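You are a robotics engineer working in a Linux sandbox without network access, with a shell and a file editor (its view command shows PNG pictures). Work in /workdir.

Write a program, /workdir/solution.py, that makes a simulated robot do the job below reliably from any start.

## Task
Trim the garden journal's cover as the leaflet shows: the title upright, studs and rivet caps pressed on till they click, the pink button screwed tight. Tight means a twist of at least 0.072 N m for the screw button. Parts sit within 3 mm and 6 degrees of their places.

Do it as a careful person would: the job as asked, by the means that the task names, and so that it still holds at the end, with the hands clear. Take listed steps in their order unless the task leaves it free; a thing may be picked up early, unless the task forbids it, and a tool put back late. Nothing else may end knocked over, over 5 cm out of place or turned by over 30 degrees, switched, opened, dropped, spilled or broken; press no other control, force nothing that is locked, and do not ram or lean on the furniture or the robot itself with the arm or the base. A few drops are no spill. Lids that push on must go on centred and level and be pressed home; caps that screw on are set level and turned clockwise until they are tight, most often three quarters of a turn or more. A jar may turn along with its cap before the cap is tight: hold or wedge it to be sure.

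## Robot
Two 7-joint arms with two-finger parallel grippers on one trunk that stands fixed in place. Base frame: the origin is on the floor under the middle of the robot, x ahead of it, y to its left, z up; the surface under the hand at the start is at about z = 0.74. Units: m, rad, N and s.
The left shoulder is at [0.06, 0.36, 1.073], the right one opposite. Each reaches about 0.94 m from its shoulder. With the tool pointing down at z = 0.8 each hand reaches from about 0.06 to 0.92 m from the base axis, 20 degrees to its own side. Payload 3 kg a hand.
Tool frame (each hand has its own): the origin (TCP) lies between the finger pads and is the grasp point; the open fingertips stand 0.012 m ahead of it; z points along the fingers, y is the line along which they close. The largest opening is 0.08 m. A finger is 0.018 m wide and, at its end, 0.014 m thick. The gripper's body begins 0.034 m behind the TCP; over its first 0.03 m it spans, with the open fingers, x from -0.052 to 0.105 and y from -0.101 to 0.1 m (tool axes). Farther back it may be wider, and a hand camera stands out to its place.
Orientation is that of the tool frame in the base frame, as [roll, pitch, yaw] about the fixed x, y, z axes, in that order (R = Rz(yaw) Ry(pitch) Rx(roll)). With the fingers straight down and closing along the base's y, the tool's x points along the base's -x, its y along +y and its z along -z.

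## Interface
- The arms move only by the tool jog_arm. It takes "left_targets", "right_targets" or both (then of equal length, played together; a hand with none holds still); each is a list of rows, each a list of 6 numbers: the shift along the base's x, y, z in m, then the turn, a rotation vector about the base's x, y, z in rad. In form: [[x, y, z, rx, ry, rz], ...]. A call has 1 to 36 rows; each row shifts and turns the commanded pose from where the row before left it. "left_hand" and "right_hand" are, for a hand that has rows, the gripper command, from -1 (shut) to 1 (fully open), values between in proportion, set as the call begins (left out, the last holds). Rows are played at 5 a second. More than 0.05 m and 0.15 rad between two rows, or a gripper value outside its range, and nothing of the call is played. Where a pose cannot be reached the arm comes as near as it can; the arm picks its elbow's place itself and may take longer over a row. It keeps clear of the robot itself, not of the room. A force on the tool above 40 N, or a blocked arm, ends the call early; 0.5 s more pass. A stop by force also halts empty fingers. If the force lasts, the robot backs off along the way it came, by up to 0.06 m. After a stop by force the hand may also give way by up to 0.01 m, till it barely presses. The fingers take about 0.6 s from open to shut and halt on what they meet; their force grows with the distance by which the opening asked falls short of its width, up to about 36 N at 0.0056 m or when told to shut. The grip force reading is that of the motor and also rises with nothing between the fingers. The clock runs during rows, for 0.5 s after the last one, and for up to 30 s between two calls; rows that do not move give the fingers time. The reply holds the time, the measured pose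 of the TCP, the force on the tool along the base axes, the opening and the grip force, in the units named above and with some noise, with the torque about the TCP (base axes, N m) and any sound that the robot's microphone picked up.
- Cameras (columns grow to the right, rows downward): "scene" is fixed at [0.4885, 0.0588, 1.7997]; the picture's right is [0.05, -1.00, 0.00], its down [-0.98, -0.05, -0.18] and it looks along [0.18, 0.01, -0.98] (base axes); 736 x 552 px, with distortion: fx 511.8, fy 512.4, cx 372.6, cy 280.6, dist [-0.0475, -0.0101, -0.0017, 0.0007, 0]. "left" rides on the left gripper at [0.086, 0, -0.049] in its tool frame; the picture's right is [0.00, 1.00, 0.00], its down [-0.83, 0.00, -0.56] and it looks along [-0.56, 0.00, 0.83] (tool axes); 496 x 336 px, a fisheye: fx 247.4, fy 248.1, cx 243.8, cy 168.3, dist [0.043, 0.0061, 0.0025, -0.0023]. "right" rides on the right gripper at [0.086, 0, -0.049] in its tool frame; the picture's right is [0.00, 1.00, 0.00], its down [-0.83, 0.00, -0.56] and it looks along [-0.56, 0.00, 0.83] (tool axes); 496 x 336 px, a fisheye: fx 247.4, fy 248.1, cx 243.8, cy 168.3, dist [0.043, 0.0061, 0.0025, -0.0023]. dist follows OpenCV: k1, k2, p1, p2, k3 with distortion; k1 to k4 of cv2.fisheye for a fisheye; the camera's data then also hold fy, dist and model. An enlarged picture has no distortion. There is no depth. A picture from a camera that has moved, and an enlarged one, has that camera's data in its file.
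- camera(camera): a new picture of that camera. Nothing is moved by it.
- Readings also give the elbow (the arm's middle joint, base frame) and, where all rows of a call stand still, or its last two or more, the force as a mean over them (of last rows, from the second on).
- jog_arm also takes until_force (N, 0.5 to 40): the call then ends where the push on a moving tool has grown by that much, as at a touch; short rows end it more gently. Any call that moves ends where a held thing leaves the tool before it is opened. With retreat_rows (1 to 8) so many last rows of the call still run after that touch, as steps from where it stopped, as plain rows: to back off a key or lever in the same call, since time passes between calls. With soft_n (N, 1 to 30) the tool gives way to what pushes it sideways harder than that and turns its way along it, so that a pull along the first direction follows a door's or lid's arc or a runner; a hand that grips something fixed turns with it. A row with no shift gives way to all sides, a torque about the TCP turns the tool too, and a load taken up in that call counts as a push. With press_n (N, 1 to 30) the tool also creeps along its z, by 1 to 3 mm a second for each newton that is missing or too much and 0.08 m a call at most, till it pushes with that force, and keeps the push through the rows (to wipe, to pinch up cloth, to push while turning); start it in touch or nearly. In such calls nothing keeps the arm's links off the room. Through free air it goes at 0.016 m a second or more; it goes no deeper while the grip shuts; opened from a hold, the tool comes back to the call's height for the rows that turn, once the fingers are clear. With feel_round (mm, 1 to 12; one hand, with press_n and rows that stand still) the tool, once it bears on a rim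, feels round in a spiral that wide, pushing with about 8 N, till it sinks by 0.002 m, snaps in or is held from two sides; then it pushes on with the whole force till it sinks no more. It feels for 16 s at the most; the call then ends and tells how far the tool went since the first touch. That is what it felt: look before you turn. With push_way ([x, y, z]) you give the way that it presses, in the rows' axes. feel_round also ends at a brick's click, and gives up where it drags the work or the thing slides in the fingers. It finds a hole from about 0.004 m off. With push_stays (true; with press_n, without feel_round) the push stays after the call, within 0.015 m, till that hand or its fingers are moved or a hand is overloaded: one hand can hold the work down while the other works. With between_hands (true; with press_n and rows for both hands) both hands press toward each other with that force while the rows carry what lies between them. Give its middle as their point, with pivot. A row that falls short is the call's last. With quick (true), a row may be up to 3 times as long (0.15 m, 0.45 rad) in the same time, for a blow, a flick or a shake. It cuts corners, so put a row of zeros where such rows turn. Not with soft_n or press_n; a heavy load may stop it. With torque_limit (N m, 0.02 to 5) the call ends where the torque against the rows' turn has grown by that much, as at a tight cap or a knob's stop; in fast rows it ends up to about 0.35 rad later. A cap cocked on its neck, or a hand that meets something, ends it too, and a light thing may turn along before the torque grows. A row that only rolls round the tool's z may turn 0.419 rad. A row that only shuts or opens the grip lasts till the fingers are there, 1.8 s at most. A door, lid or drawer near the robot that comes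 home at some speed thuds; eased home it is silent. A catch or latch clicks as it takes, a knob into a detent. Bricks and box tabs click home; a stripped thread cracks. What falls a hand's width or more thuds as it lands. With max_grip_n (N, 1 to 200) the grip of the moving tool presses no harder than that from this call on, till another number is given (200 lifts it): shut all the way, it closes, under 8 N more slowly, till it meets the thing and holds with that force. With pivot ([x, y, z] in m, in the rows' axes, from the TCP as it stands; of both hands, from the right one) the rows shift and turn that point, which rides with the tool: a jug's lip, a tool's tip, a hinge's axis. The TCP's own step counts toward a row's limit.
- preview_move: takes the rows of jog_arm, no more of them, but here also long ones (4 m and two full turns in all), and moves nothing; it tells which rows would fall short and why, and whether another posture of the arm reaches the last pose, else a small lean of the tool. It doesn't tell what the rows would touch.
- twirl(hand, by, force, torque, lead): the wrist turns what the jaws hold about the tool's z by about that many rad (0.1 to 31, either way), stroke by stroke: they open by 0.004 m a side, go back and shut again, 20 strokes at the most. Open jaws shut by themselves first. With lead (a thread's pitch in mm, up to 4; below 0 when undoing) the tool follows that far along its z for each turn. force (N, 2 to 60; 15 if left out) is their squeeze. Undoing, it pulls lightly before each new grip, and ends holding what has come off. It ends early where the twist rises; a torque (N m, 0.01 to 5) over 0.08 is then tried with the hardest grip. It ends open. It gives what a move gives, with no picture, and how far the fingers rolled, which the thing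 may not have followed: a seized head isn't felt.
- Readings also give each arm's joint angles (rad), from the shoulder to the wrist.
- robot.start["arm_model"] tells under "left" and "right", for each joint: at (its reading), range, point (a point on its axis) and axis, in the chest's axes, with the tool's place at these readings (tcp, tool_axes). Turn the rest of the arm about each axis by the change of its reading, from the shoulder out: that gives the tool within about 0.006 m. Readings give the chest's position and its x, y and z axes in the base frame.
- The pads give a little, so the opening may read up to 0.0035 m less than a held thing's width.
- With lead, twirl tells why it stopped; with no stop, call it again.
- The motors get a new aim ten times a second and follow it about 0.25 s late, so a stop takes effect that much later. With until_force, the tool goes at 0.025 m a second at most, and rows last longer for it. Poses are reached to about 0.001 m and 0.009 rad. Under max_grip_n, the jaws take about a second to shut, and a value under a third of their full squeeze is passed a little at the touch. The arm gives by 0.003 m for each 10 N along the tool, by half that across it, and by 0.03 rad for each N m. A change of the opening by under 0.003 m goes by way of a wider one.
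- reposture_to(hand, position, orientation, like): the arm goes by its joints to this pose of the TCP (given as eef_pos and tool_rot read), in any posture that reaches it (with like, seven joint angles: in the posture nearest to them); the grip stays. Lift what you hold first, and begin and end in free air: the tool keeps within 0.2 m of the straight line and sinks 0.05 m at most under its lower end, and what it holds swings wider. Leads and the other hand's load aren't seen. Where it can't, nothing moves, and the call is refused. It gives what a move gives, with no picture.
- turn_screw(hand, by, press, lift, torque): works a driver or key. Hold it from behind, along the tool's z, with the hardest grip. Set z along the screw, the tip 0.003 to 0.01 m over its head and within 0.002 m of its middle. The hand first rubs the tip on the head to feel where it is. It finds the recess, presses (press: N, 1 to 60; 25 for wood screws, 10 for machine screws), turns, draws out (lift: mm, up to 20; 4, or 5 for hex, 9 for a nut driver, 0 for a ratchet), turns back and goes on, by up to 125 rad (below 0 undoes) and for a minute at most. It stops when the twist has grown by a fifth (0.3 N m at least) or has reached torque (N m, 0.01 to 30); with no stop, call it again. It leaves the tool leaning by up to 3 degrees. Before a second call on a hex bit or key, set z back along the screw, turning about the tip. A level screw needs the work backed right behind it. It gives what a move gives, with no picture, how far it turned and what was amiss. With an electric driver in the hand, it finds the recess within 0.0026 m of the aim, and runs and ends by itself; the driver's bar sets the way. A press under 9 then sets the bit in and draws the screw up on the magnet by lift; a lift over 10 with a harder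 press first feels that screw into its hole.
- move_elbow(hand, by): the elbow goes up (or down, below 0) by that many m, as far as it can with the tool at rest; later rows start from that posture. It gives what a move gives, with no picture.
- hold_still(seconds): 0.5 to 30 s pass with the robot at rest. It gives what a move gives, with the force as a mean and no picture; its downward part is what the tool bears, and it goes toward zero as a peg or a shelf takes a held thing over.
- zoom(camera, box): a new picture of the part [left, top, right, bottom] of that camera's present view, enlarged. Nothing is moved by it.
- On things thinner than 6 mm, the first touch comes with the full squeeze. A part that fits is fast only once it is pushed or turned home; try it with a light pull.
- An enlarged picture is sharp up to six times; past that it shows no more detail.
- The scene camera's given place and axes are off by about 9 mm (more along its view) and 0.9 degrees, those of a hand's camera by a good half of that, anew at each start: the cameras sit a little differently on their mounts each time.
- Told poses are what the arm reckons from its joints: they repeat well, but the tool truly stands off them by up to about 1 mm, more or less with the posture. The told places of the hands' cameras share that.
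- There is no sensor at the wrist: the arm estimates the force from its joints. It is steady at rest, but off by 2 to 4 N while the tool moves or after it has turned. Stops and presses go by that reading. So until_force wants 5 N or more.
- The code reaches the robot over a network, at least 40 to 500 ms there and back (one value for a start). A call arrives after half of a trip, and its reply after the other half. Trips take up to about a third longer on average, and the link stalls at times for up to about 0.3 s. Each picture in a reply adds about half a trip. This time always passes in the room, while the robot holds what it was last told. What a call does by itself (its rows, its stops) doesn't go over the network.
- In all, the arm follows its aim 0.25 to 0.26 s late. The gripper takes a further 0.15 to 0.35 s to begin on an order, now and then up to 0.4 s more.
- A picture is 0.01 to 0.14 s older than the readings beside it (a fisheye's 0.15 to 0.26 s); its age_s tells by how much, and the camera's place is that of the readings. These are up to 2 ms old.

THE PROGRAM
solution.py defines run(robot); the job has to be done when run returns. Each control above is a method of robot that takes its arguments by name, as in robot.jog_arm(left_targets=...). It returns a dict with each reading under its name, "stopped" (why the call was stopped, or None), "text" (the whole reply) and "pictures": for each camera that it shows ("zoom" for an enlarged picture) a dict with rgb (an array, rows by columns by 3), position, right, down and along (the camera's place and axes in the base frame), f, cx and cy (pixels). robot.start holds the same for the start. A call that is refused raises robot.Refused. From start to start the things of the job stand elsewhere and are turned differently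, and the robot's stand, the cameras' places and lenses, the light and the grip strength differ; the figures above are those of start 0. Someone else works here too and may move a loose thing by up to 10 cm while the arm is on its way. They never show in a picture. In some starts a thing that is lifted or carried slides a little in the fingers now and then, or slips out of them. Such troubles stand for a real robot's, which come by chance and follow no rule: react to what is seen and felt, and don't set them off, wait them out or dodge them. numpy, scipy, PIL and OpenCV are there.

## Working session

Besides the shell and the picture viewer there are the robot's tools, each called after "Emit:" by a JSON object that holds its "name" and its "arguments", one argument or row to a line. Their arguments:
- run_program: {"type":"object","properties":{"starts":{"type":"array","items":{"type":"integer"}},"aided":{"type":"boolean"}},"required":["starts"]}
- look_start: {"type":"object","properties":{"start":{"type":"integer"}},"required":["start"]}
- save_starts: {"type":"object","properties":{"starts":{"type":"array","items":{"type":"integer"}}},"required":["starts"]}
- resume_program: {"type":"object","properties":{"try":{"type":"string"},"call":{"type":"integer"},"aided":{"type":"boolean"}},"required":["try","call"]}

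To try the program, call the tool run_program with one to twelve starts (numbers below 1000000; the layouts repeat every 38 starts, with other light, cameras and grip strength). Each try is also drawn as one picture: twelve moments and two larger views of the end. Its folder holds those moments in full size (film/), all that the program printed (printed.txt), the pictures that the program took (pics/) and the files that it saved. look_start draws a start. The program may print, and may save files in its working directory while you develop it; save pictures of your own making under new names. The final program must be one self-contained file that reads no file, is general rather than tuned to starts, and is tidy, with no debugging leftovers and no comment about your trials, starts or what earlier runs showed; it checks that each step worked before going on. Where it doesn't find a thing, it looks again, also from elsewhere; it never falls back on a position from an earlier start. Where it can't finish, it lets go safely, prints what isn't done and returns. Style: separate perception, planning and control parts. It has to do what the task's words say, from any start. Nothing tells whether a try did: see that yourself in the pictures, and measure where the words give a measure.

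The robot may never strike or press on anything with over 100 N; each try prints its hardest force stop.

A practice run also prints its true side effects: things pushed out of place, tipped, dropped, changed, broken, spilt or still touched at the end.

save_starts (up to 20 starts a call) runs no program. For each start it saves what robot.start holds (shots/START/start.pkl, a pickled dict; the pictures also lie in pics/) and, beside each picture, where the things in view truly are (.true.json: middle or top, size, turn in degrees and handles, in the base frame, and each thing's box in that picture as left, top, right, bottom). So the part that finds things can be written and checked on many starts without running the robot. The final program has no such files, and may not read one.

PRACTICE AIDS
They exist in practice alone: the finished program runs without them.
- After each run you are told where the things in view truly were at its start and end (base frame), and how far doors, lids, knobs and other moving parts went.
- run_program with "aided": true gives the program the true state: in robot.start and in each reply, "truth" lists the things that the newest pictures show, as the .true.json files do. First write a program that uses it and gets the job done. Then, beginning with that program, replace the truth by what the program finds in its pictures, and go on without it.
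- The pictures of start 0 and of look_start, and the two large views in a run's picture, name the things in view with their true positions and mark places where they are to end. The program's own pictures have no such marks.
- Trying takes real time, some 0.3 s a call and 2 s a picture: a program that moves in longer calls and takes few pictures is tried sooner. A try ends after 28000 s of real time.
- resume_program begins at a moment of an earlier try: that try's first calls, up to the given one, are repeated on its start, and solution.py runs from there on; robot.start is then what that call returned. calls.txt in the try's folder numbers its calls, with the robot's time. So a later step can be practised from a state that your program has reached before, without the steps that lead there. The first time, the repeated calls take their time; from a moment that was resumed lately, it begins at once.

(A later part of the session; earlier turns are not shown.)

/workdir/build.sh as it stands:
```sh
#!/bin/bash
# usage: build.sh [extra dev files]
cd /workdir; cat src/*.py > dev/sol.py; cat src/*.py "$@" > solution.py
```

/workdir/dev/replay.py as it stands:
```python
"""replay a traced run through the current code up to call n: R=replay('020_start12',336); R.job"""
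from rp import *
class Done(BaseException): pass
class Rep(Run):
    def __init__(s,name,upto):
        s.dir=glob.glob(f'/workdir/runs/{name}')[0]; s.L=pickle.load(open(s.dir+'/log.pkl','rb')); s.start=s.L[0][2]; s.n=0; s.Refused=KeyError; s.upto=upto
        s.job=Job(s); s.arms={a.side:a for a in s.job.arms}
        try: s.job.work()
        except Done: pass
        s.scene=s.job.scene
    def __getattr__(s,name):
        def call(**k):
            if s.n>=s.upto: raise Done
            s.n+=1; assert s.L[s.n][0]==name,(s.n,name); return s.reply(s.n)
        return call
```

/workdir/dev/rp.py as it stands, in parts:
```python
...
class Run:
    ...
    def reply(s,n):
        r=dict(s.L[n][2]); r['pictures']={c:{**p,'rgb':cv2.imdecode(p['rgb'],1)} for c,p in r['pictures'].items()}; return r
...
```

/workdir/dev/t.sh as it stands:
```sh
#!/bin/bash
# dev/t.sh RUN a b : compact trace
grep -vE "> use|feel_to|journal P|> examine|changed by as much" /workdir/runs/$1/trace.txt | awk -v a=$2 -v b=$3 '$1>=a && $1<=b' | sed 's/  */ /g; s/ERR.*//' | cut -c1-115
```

```bash
cd /workdir/dev; cat > same.py <<'E'
from replay import *
class Same(Rep):
    def __getattr__(s,name):
        def call(**k):
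            if s.n+1>=len(s.L): raise Done
            s.n+=1
            if s.L[s.n][0]!=name or any(np.shape(v)!=np.shape(s.L[s.n][1].get(q)) or (not isinstance(v,str) and np.abs(np.subtract(v,s.L[s.n][1][q])).max()>(1.5 if name=='zoom' else .002)) for q,v in k.items()):
                print('  differs at',s.n,name); raise Done
            return s.reply(s.n)
        return call
import io,contextlib
for name in sys.argv[1:]:
    R=Same(name,0); print(name,R.n,len(R.L),flush=True)
E
N=($(ls ../runs | grep ^035_)); echo ${N[@]}; (timeout 560 python3 same.py ${N[@]:0:3} | grep -v Setback) & (timeout 560 python3 same.py ${N[@]:5:3} | grep -v Setback); wait
```

```text
035_start12 035_start15 035_start18 035_start2 035_start20 035_start21 035_start22 035_start23 035_start24 035_start25
035_start21 539 541
035_start22 407 409
035_start23 446 448
035_start12 464 466
035_start15 501 503
035_start18 490 492
```

```bash
cd /workdir; ./build.sh dev/trace.py dev/drop.py
```

```text
(no output)
```

Emit:
{"name": "run_program", "arguments": {
  "starts": [20,45,47,48,50,54,57,58,59,60,61,62],
  "aided": true
}}

```text
start 20: the program ran to its end; ended at 1215 s after 546 calls; force stops 0; side effects: none; picture: runs/036_start20/film.png
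truly, at the start (base frame, m): title card middle [0.677, 0.306, 0.758], turned -83.0 degrees; label frame middle [0.612, 0.298, 0.759], turned -83.0 degrees; lace rosette middle [0.536, 0.323, 0.759], turned -83.0 degrees; copper bezel middle [0.547, 0.241, 0.76], turned -83.0 degrees; key charm middle [0.817, -0.081, 0.759], turned -94.0 degrees; corner stud middle [0.747, -0.072, 0.746], turned -133.0 degrees; corner stud middle [0.837, -0.233, 0.746], turned -178.0 degrees; corner stud middle [0.766, -0.23, 0.746], turned 121.0 degrees; corner stud middle [0.616, -0.241, 0.746], turned -47.0 degrees; rivet cap middle [0.797, 0.235, 0.745], turned -130.0 degrees; rivet cap middle [0.408, -0.161, 0.745], turned 72.0 degrees; rivet cap middle [0.519, -0.044, 0.745], turned -91.0 degrees; screw button middle [0.698, -0.112, 0.748], turned -19.0 degrees; peg board middle [0.605, 0.297, 0.751], turned -83.0 degrees; charm rest middle [0.817, -0.08, 0.751], turned -94.0 degrees; garden journal middle [0.69, 0.1, 0.774], turned -90.0 degrees
truly, at the end (base frame, m): title card middle [0.74, 0.095, 0.783], turned -90.0 degrees; label frame middle [0.739, 0.095, 0.787], turned -90.0 degrees; lace rosette middle [0.681, 0.095, 0.784], turned -60.0 degrees; copper bezel middle [0.68, 0.095, 0.789], turned -94.0 degrees; key charm middle [0.627, 0.095, 0.784], turned -90.0 degrees; corner stud middle [0.774, 0.042, 0.788], turned -161.0 degrees; corner stud middle [0.606, 0.042, 0.788], turned -119.0 degrees; corner stud middle [0.606, 0.15, 0.788], turned 141.0 degrees; corner stud middle [0.774, 0.15, 0.788], turned -51.0 degrees; rivet cap middle [0.739, 0.131, 0.795], turned -140.0 degrees; rivet cap middle [0.627, 0.12, 0.792], turned 81.0 degrees; rivet cap middle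 [0.739, 0.061, 0.795], turned -76.0 degrees; screw button middle [0.68, 0.096, 0.8], turned -21.0 degrees; peg board middle [0.604, 0.296, 0.751], turned -83.0 degrees
Setback: DROPPED title card.
Setback: DROPPED key charm.
Setback: DROPPED rivet cap.
Setback: DROPPED rivet cap.
Setback: DROPPED copper bezel.
Setback: DROPPED screw button.
Setback: DROPPED corner stud.
Setback: DROPPED corner stud.
The cover is trimmed: 7 caps and studs clicked, and the button took 0.11 N m.

start 45: the program ran to its end; ended at 1228 s after 559 calls; force stops 0; side effects: none; picture: runs/036_start45/film.png
truly, at the start (base frame, m): title card middle [0.795, 0.372, 0.758], turned -91.0 degrees; label frame middle [0.73, 0.373, 0.759], turned -91.0 degrees; lace rosette middle [0.658, 0.409, 0.759], turned -91.0 degrees; copper bezel middle [0.657, 0.326, 0.76], turned -91.0 degrees; key charm middle [0.768, -0.015, 0.759], turned -91.0 degrees; corner stud middle [0.566, -0.178, 0.746], turned 161.0 degrees; corner stud middle [0.707, 0.26, 0.746], turned -92.0 degrees; corner stud middle [0.691, -0.118, 0.746], turned 101.0 degrees; corner stud middle [0.828, -0.059, 0.746], turned -11.0 degrees; rivet cap middle [0.819, -0.014, 0.745], turned -175.0 degrees; rivet cap middle [0.505, -0.119, 0.745], turned -117.0 degrees; rivet cap middle [0.536, 0.105, 0.745], turned 51.0 degrees; screw button middle [0.65, -0.081, 0.748], turned 170.0 degrees; peg board middle [0.722, 0.373, 0.751], turned -91.0 degrees; garden journal middle [0.69, 0.15, 0.774], turned -90.0 degrees
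truly, at the end (base frame, m): title card middle [0.739, 0.147, 0.783], turned -90.0 degrees; label frame middle [0.739, 0.147, 0.787], turned -90.0 degrees; lace rosette middle [0.68, 0.147, 0.784], turned -90.0 degrees; copper bezel middle [0.679, 0.147, 0.789], turned -100.0 degrees; key charm middle [0.626, 0.144, 0.784], turned -90.0 degrees; corner stud middle [0.606, 0.093, 0.788], turned -178.0 degrees; corner stud middle [0.774, 0.201, 0.788], turned -111.0 degrees; corner stud middle [0.606, 0.201, 0.788], turned 114.0 degrees; corner stud middle [0.774, 0.093, 0.788], turned 52.0 degrees; rivet cap middle [0.627, 0.171, 0.792], turned -105.0 degrees; rivet cap middle [0.739, 0.182, 0.795], turned -87.0 degrees; rivet cap middle [0.739, 0.112, 0.795], turned 91.0 degrees; screw button middle [0.68, 0.147, 0.8], turned 180.0 degrees
Setback: DROPPED title card.
Setback: DROPPED rivet cap.
Setback: DROPPED rivet cap.
Setback: DROPPED screw button.
Setback: DROPPED corner stud.
Setback: the part did not come up with the fingers.
The cover is trimmed: 7 caps and studs clicked, and the button took 0.11 N m.

start 47: the program ran to its end; ended at 1728 s after 648 calls; force stops 0; side effects: none; picture: runs/036_start47/film.png
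truly, at the start (base frame, m): title card middle [0.731, 0.343, 0.758], turned -90.0 degrees; label frame middle [0.666, 0.343, 0.759], turned -90.0 degrees; lace rosette middle [0.594, 0.379, 0.759], turned -90.0 degrees; copper bezel middle [0.594, 0.296, 0.76], turned -90.0 degrees; key charm middle [0.634, -0.12, 0.759], turned -115.0 degrees; corner stud middle [0.621, 0.232, 0.746], turned -157.0 degrees; corner stud middle [0.515, 0.101, 0.746], turned -36.0 degrees; corner stud middle [0.691, -0.032, 0.746], turned 38.0 degrees; corner stud middle [0.774, -0.022, 0.746], turned -130.0 degrees; rivet cap middle [0.73, -0.096, 0.745], turned -179.0 degrees; rivet cap middle [0.794, -0.092, 0.745], turned -25.0 degrees; rivet cap middle [0.591, -0.041, 0.745], turned 101.0 degrees; screw button middle [0.825, -0.136, 0.748], turned -120.0 degrees; charm rest middle [0.634, -0.119, 0.751], turned -115.0 degrees; peg board middle [0.659, 0.343, 0.751], turned -90.0 degrees; garden journal middle [0.69, 0.1, 0.774], turned -90.0 degrees
truly, at the end (base frame, m): title card middle [0.74, 0.096, 0.783], turned -90.0 degrees; label frame middle [0.74, 0.095, 0.787], turned -90.0 degrees; lace rosette middle [0.681, 0.095, 0.784], turned -90.0 degrees; copper bezel middle [0.681, 0.096, 0.789], turned -87.0 degrees; key charm middle [0.628, 0.094, 0.784], turned -90.0 degrees; corner stud middle [0.774, 0.042, 0.788], turned -158.0 degrees; corner stud middle [0.774, 0.15, 0.788], turned -95.0 degrees; corner stud middle [0.606, 0.15, 0.788], turned 48.0 degrees; corner stud middle [0.606, 0.042, 0.788], turned -118.0 degrees; rivet cap middle [0.627, 0.12, 0.792], turned -159.0 degrees; rivet cap middle [0.739, 0.061, 0.795], turned -43.0 degrees; rivet cap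 middle [0.739, 0.131, 0.795], turned -109.0 degrees; screw button middle [0.68, 0.096, 0.8], turned -91.0 degrees; peg board middle [0.659, 0.343, 0.751], turned -90.0 degrees
Setback: DROPPED key charm.
Setback: DROPPED rivet cap.
Setback: the part is not where it was seen.
Setback: the part is not where it was seen.
Setback: the part is not where it was seen.
Setback: DROPPED copper bezel.
Setback: DROPPED corner stud.
Setback: DROPPED corner stud.
The cover is trimmed: 7 caps and studs clicked, and the button took 0.11 N m.

start 48: the program ran to its end; ended at 1344 s after 536 calls; force stops 0; side effects: none; picture: runs/036_start48/film.png
truly, at the start (base frame, m): title card middle [0.804, 0.412, 0.758], turned -74.0 degrees; label frame middle [0.742, 0.395, 0.759], turned -74.0 degrees; lace rosette middle [0.663, 0.409, 0.759], turned -74.0 degrees; copper bezel middle [0.685, 0.329, 0.76], turned -74.0 degrees; key charm middle [0.642, -0.124, 0.759], turned -118.0 degrees; corner stud middle [0.81, 0.017, 0.746], turned 25.0 degrees; corner stud middle [0.523, -0.042, 0.746], turned -159.0 degrees; corner stud middle [0.726, 0.021, 0.746], turned 154.0 degrees; corner stud middle [0.573, -0.163, 0.746], turned 172.0 degrees; rivet cap middle [0.625, -0.201, 0.745], turned 87.0 degrees; rivet cap middle [0.827, -0.077, 0.745], turned -62.0 degrees; rivet cap middle [0.477, -0.234, 0.745], turned -166.0 degrees; screw button middle [0.394, -0.144, 0.748], turned 49.0 degrees; peg board middle [0.734, 0.393, 0.751], turned -74.0 degrees; charm rest middle [0.642, -0.123, 0.751], turned -118.0 degrees; garden journal middle [0.69, 0.15, 0.774], turned -90.0 degrees
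truly, at the end (base frame, m): title card middle [0.739, 0.147, 0.783], turned -90.0 degrees; label frame middle [0.739, 0.147, 0.787], turned -90.0 degrees; lace rosette middle [0.68, 0.147, 0.784], turned -60.0 degrees; copper bezel middle [0.68, 0.147, 0.789], turned -84.0 degrees; key charm middle [0.628, 0.145, 0.784], turned -90.0 degrees; corner stud middle [0.774, 0.093, 0.788], turned -16.0 degrees; corner stud middle [0.606, 0.201, 0.788], turned -129.0 degrees; corner stud middle [0.774, 0.201, 0.788], turned 123.0 degrees; corner stud middle [0.606, 0.093, 0.788], turned -177.0 degrees; rivet cap middle [0.739, 0.182, 0.795], turned 79.0 degrees; rivet cap middle [0.739, 0.112, 0.795], turned -50.0 degrees; rivet cap middle [0.627, 0.171, 0.792], turned -159.0 degrees; screw button middle [0.68, 0.147, 0.8], turned 76.0 degrees
Setback: DROPPED title card.
Setback: DROPPED label frame.
Setback: the part keeps shifting in the fingers.
Setback: the part did not come up with the fingers.
Setback: DROPPED rivet cap.
Setback: DROPPED lace rosette.
Setback: DROPPED copper bezel.
Setback: DROPPED corner stud.
The cover is trimmed: 7 caps and studs clicked, and the button took 0.11 N m.

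start 50: the program ran to its end; ended at 381 s after 147 calls; force stops 0; side effects: none; picture: runs/036_start50/film.png
truly, at the start (base frame, m): title card middle [0.662, 0.298, 0.758], turned -53.0 degrees; label frame middle [0.61, 0.258, 0.759], turned -53.0 degrees; lace rosette middle [0.532, 0.243, 0.759], turned -53.0 degrees; copper bezel middle [0.582, 0.177, 0.76], turned -53.0 degrees; key charm middle [0.738, -0.268, 0.759], turned -114.0 degrees; corner stud middle [0.666, -0.174, 0.746], turned -97.0 degrees; corner stud middle [0.597, -0.322, 0.746], turned 130.0 degrees; corner stud middle [0.653, -0.428, 0.746], turned -125.0 degrees; corner stud middle [0.832, -0.074, 0.746], turned 150.0 degrees; rivet cap middle [0.577, -0.242, 0.745], turned 63.0 degrees; rivet cap middle [0.5, -0.114, 0.745], turned 128.0 degrees; rivet cap middle [0.723, -0.17, 0.745], turned -87.0 degrees; screw button middle [0.484, -0.035, 0.748], turned -171.0 degrees; peg board middle [0.604, 0.254, 0.751], turned -53.0 degrees; garden journal middle [0.69, 0.0, 0.774], turned -90.0 degrees; charm rest middle [0.738, -0.268, 0.751], turned -114.0 degrees
truly, at the end (base frame, m): title card middle [0.646, 0.279, 0.749], turned -53.0 degrees; label frame middle [0.61, 0.258, 0.759], turned -53.0 degrees; lace rosette middle [0.532, 0.243, 0.759], turned -53.0 degrees; copper bezel middle [0.582, 0.177, 0.76], turned -53.0 degrees; key charm middle [0.738, -0.268, 0.759], turned -114.0 degrees; corner stud middle [0.666, -0.174, 0.746], turned -97.0 degrees; corner stud middle [0.597, -0.322, 0.746], turned 130.0 degrees; corner stud middle [0.653, -0.428, 0.746], turned -125.0 degrees; corner stud middle [0.46, 0.06, 0.746], turned -116.0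 degrees; rivet cap middle [0.577, -0.242, 0.745], turned 63.0 degrees; rivet cap middle [0.5, -0.114, 0.745], turned 128.0 degrees; rivet cap middle [0.723, -0.17, 0.745], turned -87.0 degrees; screw button middle [0.484, -0.035, 0.748], turned -171.0 degrees
Setback: DROPPED title card.
Setback: no hand can get at the title card.
Setback: no hand can get at the title card.
Setback: no hand can get at the title card.
Setback: no hand can get at the title card.
Setback: no hand can get at the title card.
Setback: no hand can get at the title card.
Setback: no hand can get at the title card.
Setback: no hand can get at the title card.
Setback: no hand can get at the title card.
Not done: title card (label, spine side and label, open side); label frame (label, spine side and label, open side); key charm (key); rivet cap (label, spine side); rivet cap (label, open side); rivet cap (key); lace rosette (screw); copper bezel (screw); screw button (screw); corner stud (head, spine side); corner stud (head, open side); corner stud (foot, spine side); corner stud (foot, open side)

start 54: the program ran to its end; ended at 913 s after 375 calls; force stops 0; side effects: none; picture: runs/036_start54/film.png
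truly, at the start (base frame, m): title card middle [0.672, 0.29, 0.758], turned -94.0 degrees; label frame middle [0.607, 0.295, 0.759], turned -94.0 degrees; lace rosette middle [0.537, 0.334, 0.759], turned -94.0 degrees; copper bezel middle [0.532, 0.251, 0.76], turned -94.0 degrees; key charm middle [0.748, -0.176, 0.759], turned -119.0 degrees; corner stud middle [0.437, -0.108, 0.746], turned 161.0 degrees; corner stud middle [0.694, -0.091, 0.746], turned -117.0 degrees; corner stud middle [0.788, -0.088, 0.746], turned 31.0 degrees; corner stud middle [0.787, -0.354, 0.746], turned -116.0 degrees; rivet cap middle [0.678, -0.375, 0.745], turned -64.0 degrees; rivet cap middle [0.487, -0.247, 0.745], turned -141.0 degrees; rivet cap middle [0.486, -0.001, 0.745], turned 137.0 degrees; screw button middle [0.547, -0.157, 0.748], turned 137.0 degrees; peg board middle [0.599, 0.295, 0.751], turned -94.0 degrees; charm rest middle [0.748, -0.175, 0.751], turned -119.0 degrees; garden journal middle [0.69, 0.05, 0.774], turned -90.0 degrees
truly, at the end (base frame, m): title card middle [0.74, 0.046, 0.783], turned -90.0 degrees; label frame middle [0.74, 0.046, 0.787], turned -90.0 degrees; lace rosette middle [0.681, 0.045, 0.784], turned -90.0 degrees; copper bezel middle [0.681, 0.046, 0.789], turned -99.0 degrees; key charm middle [0.628, 0.044, 0.784], turned -90.0 degrees; corner stud middle [0.607, 0.1, 0.788], turned 170.0 degrees; corner stud middle [0.775, 0.1, 0.788], turned -137.0 degrees; corner stud middle [0.775, -0.008, 0.788], turned -24.0 degrees; corner stud middle [0.607, -0.008, 0.788], turned -86.0 degrees; rivet cap middle [0.74, 0.011, 0.795], turned -24.0 degrees; rivet cap middle [0.628, 0.07, 0.792], turned -121.0 degrees; rivet cap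 middle [0.74, 0.081, 0.795], turned 158.0 degrees; screw button middle [0.681, 0.046, 0.8], turned 137.0 degrees; peg board middle [0.599, 0.295, 0.751], turned -94.0 degrees
Setback: DROPPED copper bezel.
Setback: DROPPED screw button.
The cover is trimmed: 7 caps and studs clicked, and the button took 0.11 N m.

start 57: the program ran to its end; ended at 1006 s after 418 calls; force stops 0; side effects: none; picture: runs/036_start57/film.png
truly, at the start (base frame, m): title card middle [0.767, 0.333, 0.758], turned -118.0 degrees; label frame middle [0.71, 0.364, 0.759], turned -118.0 degrees; lace rosette middle [0.663, 0.429, 0.759], turned -118.0 degrees; copper bezel middle [0.624, 0.356, 0.76], turned -118.0 degrees; key charm middle [0.77, -0.064, 0.759], turned -69.0 degrees; corner stud middle [0.544, 0.327, 0.746], turned -42.0 degrees; corner stud middle [0.481, -0.097, 0.746], turned -88.0 degrees; corner stud middle [0.549, -0.034, 0.746], turned -143.0 degrees; corner stud middle [0.607, -0.054, 0.746], turned -68.0 degrees; rivet cap middle [0.652, -0.041, 0.745], turned 30.0 degrees; rivet cap middle [0.515, 0.207, 0.745], turned 67.0 degrees; rivet cap middle [0.61, -0.251, 0.745], turned 67.0 degrees; screw button middle [0.709, -0.085, 0.748], turned 175.0 degrees; peg board middle [0.703, 0.368, 0.751], turned -118.0 degrees; charm rest middle [0.77, -0.063, 0.751], turned -69.0 degrees; garden journal middle [0.69, 0.1, 0.774], turned -90.0 degrees
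truly, at the end (base frame, m): title card middle [0.74, 0.096, 0.783], turned -90.0 degrees; label frame middle [0.74, 0.095, 0.787], turned -90.0 degrees; lace rosette middle [0.681, 0.095, 0.784], turned -120.0 degrees; copper bezel middle [0.681, 0.095, 0.789], turned -140.0 degrees; key charm middle [0.628, 0.094, 0.784], turned -90.0 degrees; corner stud middle [0.774, 0.042, 0.788], turned -83.0 degrees; corner stud middle [0.606, 0.042, 0.788], turned -88.0 degrees; corner stud middle [0.775, 0.15, 0.788], turned -163.0 degrees; corner stud middle [0.607, 0.15, 0.788], turned -58.0 degrees; rivet cap middle [0.739, 0.061, 0.795], turned 40.0 degrees; rivet cap middle [0.74, 0.131, 0.795], turned 66.0 degrees; rivet cap middle [0.628, 0.12, 0.792], turned 98.0 degrees; screw button middle [0.681, 0.096, 0.8], turned 176.0 degrees
Setback: DROPPED title card.
Setback: DROPPED label frame.
The cover is trimmed: 7 caps and studs clicked, and the button took 0.11 N m.

start 58: the program ran to its end; ended at 1671 s after 633 calls; force stops 0; side effects: none; picture: runs/036_start58/film.png
truly, at the start (base frame, m): title card middle [0.677, 0.306, 0.758], turned -83.0 degrees; label frame middle [0.612, 0.298, 0.759], turned -83.0 degrees; lace rosette middle [0.536, 0.323, 0.759], turned -83.0 degrees; copper bezel middle [0.547, 0.241, 0.76], turned -83.0 degrees; key charm middle [0.817, -0.081, 0.759], turned -94.0 degrees; corner stud middle [0.747, -0.072, 0.746], turned -133.0 degrees; corner stud middle [0.837, -0.233, 0.746], turned -178.0 degrees; corner stud middle [0.766, -0.23, 0.746], turned 121.0 degrees; corner stud middle [0.616, -0.241, 0.746], turned -47.0 degrees; rivet cap middle [0.797, 0.235, 0.745], turned -130.0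 degrees; rivet cap middle [0.408, -0.161, 0.745], turned 72.0 degrees; rivet cap middle [0.519, -0.044, 0.745], turned -91.0 degrees; screw button middle [0.698, -0.112, 0.748], turned -19.0 degrees; peg board middle [0.605, 0.297, 0.751], turned -83.0 degrees; charm rest middle [0.817, -0.08, 0.751], turned -94.0 degrees; garden journal middle [0.69, 0.1, 0.774], turned -90.0 degrees
truly, at the end (base frame, m): title card middle [0.738, 0.096, 0.783], turned -91.0 degrees; label frame middle [0.739, 0.096, 0.787], turned -91.0 degrees; lace rosette middle [0.68, 0.095, 0.784], turned -61.0 degrees; copper bezel middle [0.679, 0.095, 0.789], turned -116.0 degrees; key charm middle [0.627, 0.093, 0.784], turned -90.0 degrees; corner stud middle [0.774, 0.15, 0.788], turned 124.0 degrees; corner stud middle [0.606, 0.15, 0.788], turned -109.0 degrees; corner stud middle [0.774, 0.041, 0.789], turned -105.0 degrees; corner stud middle [0.606, 0.042, 0.788], turned -26.0 degrees; rivet cap middle [0.739, 0.131, 0.795], turned -138.0 degrees; rivet cap middle [0.627, 0.12, 0.792], turned 119.0 degrees; rivet cap middle [0.739, 0.061, 0.795], turned -71.0 degrees; screw button middle [0.68, 0.096, 0.8], turned -16.0 degrees; peg board middle [0.605, 0.297, 0.751], turned -83.0 degrees
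Setback: DROPPED key charm.
Setback: the part is not where it was seen.
Setback: the part did not come up with the fingers.
Setback: DROPPED copper bezel.
Setback: DROPPED screw button.
Setback: DROPPED corner stud.
Setback: the part did not come up with the fingers.
Setback: the part did not come up with the fingers.
Setback: the part did not come up with the fingers.
Setback: the part did not come up with the fingers.
Setback: the hand cannot get over the part.
Setback: the hand cannot get over the part.
The cover is trimmed: 6 caps and studs clicked, and the button took 0.11 N m.

start 59: the program ran to its end; ended at 1183 s after 532 calls; force stops 0; side effects: none; picture: runs/036_start59/film.png
truly, at the start (base frame, m): title card middle [0.654, 0.201, 0.758], turned -105.0 degrees; label frame middle [0.592, 0.218, 0.759], turned -105.0 degrees; lace rosette middle [0.531, 0.271, 0.759], turned -105.0 degrees; copper bezel middle [0.51, 0.19, 0.76], turned -105.0 degrees; key charm middle [0.825, -0.244, 0.759], turned -67.0 degrees; corner stud middle [0.652, -0.336, 0.746], turned 73.0 degrees; corner stud middle [0.566, -0.18, 0.746], turned -78.0 degrees; corner stud middle [0.512, -0.182, 0.746], turned 165.0 degrees; corner stud middle [0.725, -0.211, 0.746], turned -127.0 degrees; rivet cap middle [0.579, -0.247, 0.745], turned 39.0 degrees; rivet cap middle [0.81, -0.333, 0.745], turned 86.0 degrees; rivet cap middle [0.806, -0.126, 0.745], turned -13.0 degrees; screw button middle [0.513, -0.27, 0.748], turned 5.0 degrees; peg board middle [0.584, 0.22, 0.751], turned -105.0 degrees; garden journal middle [0.69, 0.0, 0.774], turned -90.0 degrees; charm rest middle [0.825, -0.244, 0.751], turned -67.0 degrees
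truly, at the end (base frame, m): title card middle [0.738, -0.004, 0.783], turned -90.0 degrees; label frame middle [0.739, -0.005, 0.787], turned -90.0 degrees; lace rosette middle [0.679, -0.005, 0.784], turned -60.0 degrees; copper bezel middle [0.68, -0.005, 0.789], turned -113.0 degrees; key charm middle [0.627, -0.006, 0.784], turned -90.0 degrees; corner stud middle [0.606, -0.059, 0.788], turned 93.0 degrees; corner stud middle [0.606, 0.049, 0.788], turned -58.0 degrees; corner stud middle [0.774, 0.05, 0.788], turned 153.0 degrees; corner stud middle [0.774, -0.058, 0.788], turned -87.0 degrees; rivet cap middle [0.627, 0.019, 0.792], turned 59.0 degrees; rivet cap middle [0.739, -0.039, 0.795], turned 133.0 degrees; rivet cap middle [0.739, 0.031, 0.795], turned 67.0 degrees; screw button middle [0.68, -0.004, 0.8], turned 11.0 degrees
Setback: DROPPED label frame.
Setback: DROPPED key charm.
Setback: the part did not come up with the fingers.
Setback: DROPPED lace rosette.
Setback: DROPPED copper bezel.
Setback: DROPPED corner stud.
Setback: DROPPED corner stud.
The cover is trimmed: 7 caps and studs clicked, and the button took 0.11 N m.

start 60: the program ran to its end; ended at 1021 s after 375 calls; force stops 0; side effects: none; picture: runs/036_start60/film.png
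truly, at the start (base frame, m): title card middle [0.725, 0.325, 0.758], turned -58.0 degrees; label frame middle [0.67, 0.29, 0.759], turned -58.0 degrees; lace rosette middle [0.59, 0.281, 0.759], turned -58.0 degrees; copper bezel middle [0.635, 0.211, 0.76], turned -58.0 degrees; key charm middle [0.736, -0.254, 0.759], turned -95.0 degrees; corner stud middle [0.601, -0.142, 0.746], turned 132.0 degrees; corner stud middle [0.536, -0.249, 0.746], turned 145.0 degrees; corner stud middle [0.846, -0.276, 0.746], turned -1.0 degrees; corner stud middle [0.671, -0.321, 0.746], turned 78.0 degrees; rivet cap middle [0.539, 0.061, 0.745], turned 159.0 degrees; rivet cap middle [0.811, -0.16, 0.745], turned 120.0 degrees; rivet cap middle [0.718, -0.142, 0.745], turned -55.0 degrees; screw button middle [0.517, -0.331, 0.748], turned 136.0 degrees; peg board middle [0.663, 0.286, 0.751], turned -58.0 degrees; charm rest middle [0.736, -0.254, 0.751], turned -95.0 degrees; garden journal middle [0.69, 0.0, 0.774], turned -90.0 degrees
truly, at the end (base frame, m): title card middle [0.738, -0.004, 0.783], turned -90.0 degrees; label frame middle [0.739, -0.004, 0.787], turned -90.0 degrees; lace rosette middle [0.59, 0.281, 0.759], turned -58.0 degrees; copper bezel middle [0.635, 0.211, 0.76], turned -58.0 degrees; key charm middle [0.693, -0.17, 0.75], turned -111.0 degrees; corner stud middle [0.601, -0.142, 0.746], turned 132.0 degrees; corner stud middle [0.536, -0.249, 0.746], turned 145.0 degrees; corner stud middle [0.846, -0.276, 0.746], turned -1.0 degrees; corner stud middle [0.671, -0.321, 0.746], turned 78.0 degrees; rivet cap middle [0.539, 0.061, 0.745], turned 159.0 degrees; rivet cap middle [0.811, -0.16, 0.745], turned 120.0 degrees; rivet cap middle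 [0.718, -0.142, 0.745], turned -55.0 degrees; screw button middle [0.517, -0.331, 0.748], turned 136.0 degrees
Setback: DROPPED title card.
Setback: DROPPED key charm.
Setback: no hand can get at the key charm.
Setback: no hand can get at the key charm.
Setback: no hand can get at the key charm.
Setback: no hand can get at the key charm.
Setback: no hand can get at the key charm.
Setback: no hand can get at the key charm.
Setback: the part is not where it was seen.
Setback: the part is not where it was seen.
Setback: no key charm is to be found.
Not done: key charm (key); rivet cap (label, spine side); rivet cap (label, open side); rivet cap (key); lace rosette (screw); copper bezel (screw); screw button (screw); corner stud (head, spine side); corner stud (head, open side); corner stud (foot, spine side); corner stud (foot, open side)

start 61: the program ran to its end; ended at 908 s after 379 calls; force stops 0; side effects: none; picture: runs/036_start61/film.png
truly, at the start (base frame, m): title card middle [0.67, 0.335, 0.758], turned -106.0 degrees; label frame middle [0.608, 0.353, 0.759], turned -106.0 degrees; lace rosette middle [0.549, 0.407, 0.759], turned -106.0 degrees; copper bezel middle [0.525, 0.327, 0.76], turned -106.0 degrees; key charm middle [0.692, -0.14, 0.759], turned -98.0 degrees; corner stud middle [0.481, 0.177, 0.746], turned -56.0 degrees; corner stud middle [0.439, -0.044, 0.746], turned 67.0 degrees; corner stud middle [0.748, -0.1, 0.746], turned -59.0 degrees; corner stud middle [0.811, -0.128, 0.746], turned 101.0 degrees; rivet cap middle [0.578, -0.159, 0.745], turned 75.0 degrees; rivet cap middle [0.511, 0.018, 0.745], turned -179.0 degrees; rivet cap middle [0.557, -0.265, 0.745], turned 95.0 degrees; screw button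 middle [0.747, -0.05, 0.748], turned -165.0 degrees; charm rest middle [0.692, -0.139, 0.751], turned -98.0 degrees; peg board middle [0.601, 0.356, 0.751], turned -106.0 degrees; garden journal middle [0.69, 0.1, 0.774], turned -90.0 degrees
truly, at the end (base frame, m): title card middle [0.739, 0.097, 0.783], turned -89.0 degrees; label frame middle [0.739, 0.096, 0.787], turned -89.0 degrees; lace rosette middle [0.68, 0.096, 0.784], turned -89.0 degrees; copper bezel middle [0.681, 0.097, 0.789], turned -128.0 degrees; key charm middle [0.627, 0.095, 0.784], turned -90.0 degrees; corner stud middle [0.774, 0.043, 0.788], turned -35.0 degrees; corner stud middle [0.774, 0.151, 0.788], turned 56.0 degrees; corner stud middle [0.606, 0.151, 0.788], turned -29.0 degrees; corner stud middle [0.606, 0.043, 0.788], turned 151.0 degrees; rivet cap middle [0.739, 0.062, 0.795], turned 96.0 degrees; rivet cap middle [0.739, 0.132, 0.795], turned -161.0 degrees; rivet cap middle [0.627, 0.121, 0.792], turned 124.0 degrees; screw button middle [0.68, 0.097, 0.8], turned -156.0 degrees; peg board middle [0.601, 0.356, 0.751], turned -106.0 degrees
Setback: the part did not come up with the fingers.
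Setback: DROPPED screw button.
The cover is trimmed: 7 caps and studs clicked, and the button took 0.11 N m.

start 62: the program ran to its end; ended at 1253 s after 451 calls; force stops 0; side effects: none; picture: runs/036_start62/film.png
truly, at the start (base frame, m): title card middle [0.699, 0.318, 0.758], turned -120.0 degrees; label frame middle [0.643, 0.351, 0.759], turned -120.0 degrees; lace rosette middle [0.598, 0.417, 0.759], turned -120.0 degrees; copper bezel middle [0.557, 0.346, 0.76], turned -120.0 degrees; key charm middle [0.73, -0.137, 0.759], turned -76.0 degrees; corner stud middle [0.791, -0.288, 0.746], turned 125.0 degrees; corner stud middle [0.568, -0.239, 0.746], turned 20.0 degrees; corner stud middle [0.83, -0.076, 0.746], turned 136.0 degrees; corner stud middle [0.638, -0.076, 0.746], turned 51.0 degrees; rivet cap middle [0.834, -0.257, 0.745], turned 64.0 degrees; rivet cap middle [0.777, -0.032, 0.745], turned 72.0 degrees; rivet cap middle [0.582, -0.193, 0.745], turned -19.0 degrees; screw button middle [0.647, -0.264, 0.748], turned -27.0 degrees; peg board middle [0.637, 0.355, 0.751], turned -120.0 degrees; garden journal middle [0.69, 0.1, 0.774], turned -90.0 degrees; charm rest middle [0.73, -0.137, 0.751], turned -76.0 degrees
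truly, at the end (base frame, m): title card middle [0.738, 0.096, 0.783], turned -90.0 degrees; label frame middle [0.739, 0.095, 0.787], turned -90.0 degrees; lace rosette middle [0.68, 0.096, 0.784], turned -120.0 degrees; copper bezel middle [0.68, 0.096, 0.789], turned -175.0 degrees; key charm middle [0.627, 0.095, 0.784], turned -90.0 degrees; corner stud middle [0.606, 0.042, 0.788], turned 154.0 degrees; corner stud middle [0.606, 0.15, 0.788], turned 55.0 degrees; corner stud middle [0.774, 0.042, 0.788], turned 127.0 degrees; corner stud middle [0.774, 0.15, 0.788], turned 31.0 degrees; rivet cap middle [0.627, 0.12, 0.792], turned 104.0 degrees; rivet cap middle [0.739, 0.131, 0.795], turned 42.0 degrees; rivet cap middle [0.739, 0.061, 0.795], turned 0.0 degrees; screw button middle [0.68, 0.096, 0.8], turned -12.0 degrees; peg board middle [0.637, 0.356, 0.751], turned -121.0 degrees
Setback: DROPPED title card.
Setback: the part did not come up with the fingers.
Setback: DROPPED screw button.
Setback: DROPPED corner stud.
The cover is trimmed: 7 caps and studs clicked, and the button took 0.11 N m.
```

```bash
cd /workdir; grep -n "SETBACK\|INJECT\|LANDED" runs/036_start58/trace.txt | cut -c1-130; dev/t.sh 036_start58 440 640
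```

```text
40: 91   216 INJECT key charm [] [627.1 123.1 838.4]
41: 92   221 SETBACK DROPPED key charm
43: 95   224 LANDED (array([718.,  -3., 764.]), -93.0, 37)
56:122   315 SETBACK the part is not where it was seen
89:192   517 SETBACK the part did not come up with the fingers
151:297   719 INJECT copper bezel [] [658.7 121.1 838.2]
152:298   724 SETBACK DROPPED copper bezel
154:301   726 LANDED (array([562., 226., 756.]), -86.0, 18)
178:342   811 INJECT screw button [] [686.3  27.6 838.8]
179:343   817 SETBACK DROPPED screw button
181:346   820 LANDED (array([ 698., -101.,  748.]), -19.0, 0)
259:466  1242 INJECT corner stud [] [775.3 151.6 838.1]
260:467  1248 SETBACK DROPPED corner stud
262:470  1250 LANDED (array([766.,  75., 788.]), -172.0, 0)
275:493  1320 SETBACK the part did not come up with the fingers
290:521  1413 SETBACK the part did not come up with the fingers
302:543  1472 SETBACK the part did not come up with the fingers
315:565  1533 SETBACK the part did not come up with the fingers
344:617  1663 SETBACK the hand cannot get over the part
348:620  1665 SETBACK the hand cannot get over the part
444 1188 > line_up [corner stud (head, open side) <grip c1.9 P[773.1 42.3 798.3] y10.0 t172.7 o30>]
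449 1196 measure_in_hand -> P[-0.7 -0. 15.1] y-118.7 t171.6 
452 1203 ! heard: snap
452 1203 press [right 12] -> None @[772.9 42.5 796.5] F[-3.8, -0.4, 12.6] 
460 1225 measure -> <stud P[746.8 -71.7 739.8] y-0.9 t2.1 s0.96> 
460 1225 > pick [<grip c2.8 P[746.3 -71.1 754.8] y140.0 t175.0 o34>]
466 1242 > line_up [corner stud (head, spine side) <grip c0.0 P[774.8 151.4 797.5] y80.1 t175.1 o30>]
466 1242 INJECT corner stud [] [775.3 151.6 838.1]
467 1248 SETBACK DROPPED corner stud
470 1250 LANDED (array([766., 75., 788.]), -172.0, 0)
470 1250 > search [corner stud]
477 1262 measure -> <stud P[765.4 74.6 782.1] y-1.3 t0.5 s0.82> 
483 1288 measure -> <stud P[765.6 75.3 781.8] y0.6 t2.1 s0.89> 
483 1288 > pick [<grip c17.3 P[754.1 50.8 800.8] y-20.0 t145.0 o80>]
493 1320 SETBACK the part did not come up with the fingers
496 1322 > search [corner stud]
503 1335 measure -> <stud P[764.8 62.5 782.7] y-0.0 t1.7 s0.85> 
508 1357 measure -> <stud P[765.4 63.1 782.1] y0.3 t2.3 s0.89> 
514 1382 measure -> <stud P[764.9 62.6 781.4] y-0.7 t2.7 s0.89> 
514 1382 > pick [<grip c17.3 P[760.1 50.1 799. ] y150.0 t170.0 o61>]
521 1413 SETBACK the part did not come up with the fingers
524 1416 > search [corner stud]
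531 1426 measure -> <stud P[764.2 60.4 782.1] y-1.5 t3.4 s0.78> 
536 1444 measure -> <stud P[763.8 60. 782.4] y0.7 t0.8 s0.80> 
536 1444 > pick [<grip c22.9 P[751.6 52.7 801.4] y140.0 t167.5 o61>]
543 1472 SETBACK the part did not come up with the fingers
546 1474 > search [corner stud]
553 1485 measure -> <stud P[763.9 60.5 781.8] y-0.5 t3.1 s0.77> 
558 1503 measure -> <stud P[764.2 60.8 781.7] y1.1 t3.0 s0.74> 
558 1503 > pick [<grip c25.4 P[751.7 53.4 800.7] y140.0 t167.5 o61>]
564 1531 ! heard: pop
565 1533 SETBACK the part did not come up with the fingers
568 1536 > search [corner stud]
575 1546 measure -> <stud P[763.9 60.2 782.4] y-0.8 t4.4 s0.82> 
580 1570 measure -> <stud P[764.4 60.4 781.6] y-0.4 t2.7 s0.74> 
580 1570 > draw_out [<stud P[764.1 60.4 781.6] y0.0 t0.0 s0.74>]
586 1600 draw_along [left] -> None @[776.1 90.3 806.6] F[0.3, -3.1, 6.4] 
588 1604 > search [corner stud]
595 1618 measure -> <stud P[776.7 89.3 782.2] y0.0 t1.9 s0.98> 
600 1627 measure -> <stud P[777.2 89.6 781.6] y-0.4 t0.3 s0.96> 
600 1627 > pick [<grip c0.1 P[777.2 89.6 795.9] y170.0 t180.0 o34>]
607 1644 > line_up [corner stud (head, spine side) <grip c0.0 P[774.5 150.3 796.7] y80.0 t179.7 o30>]
612 1651 measure_in_hand -> P[ 0.5 -0. 14.4] y169.1 t179.4 
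615 1658 ! heard: snap
615 1658 press [left 12] -> None @[773.5 149.4 795.6] F[-4.1, 2.1, 12.0] 
617 1663 > press_from_above [corner stud (head, spine side)]
617 1663 SETBACK the hand cannot get over the part
620 1665 > press_from_above [corner stud (head, spine side)]
620 1665 SETBACK the hand cannot get over the part
621 1671 cpu 340.705201064
```

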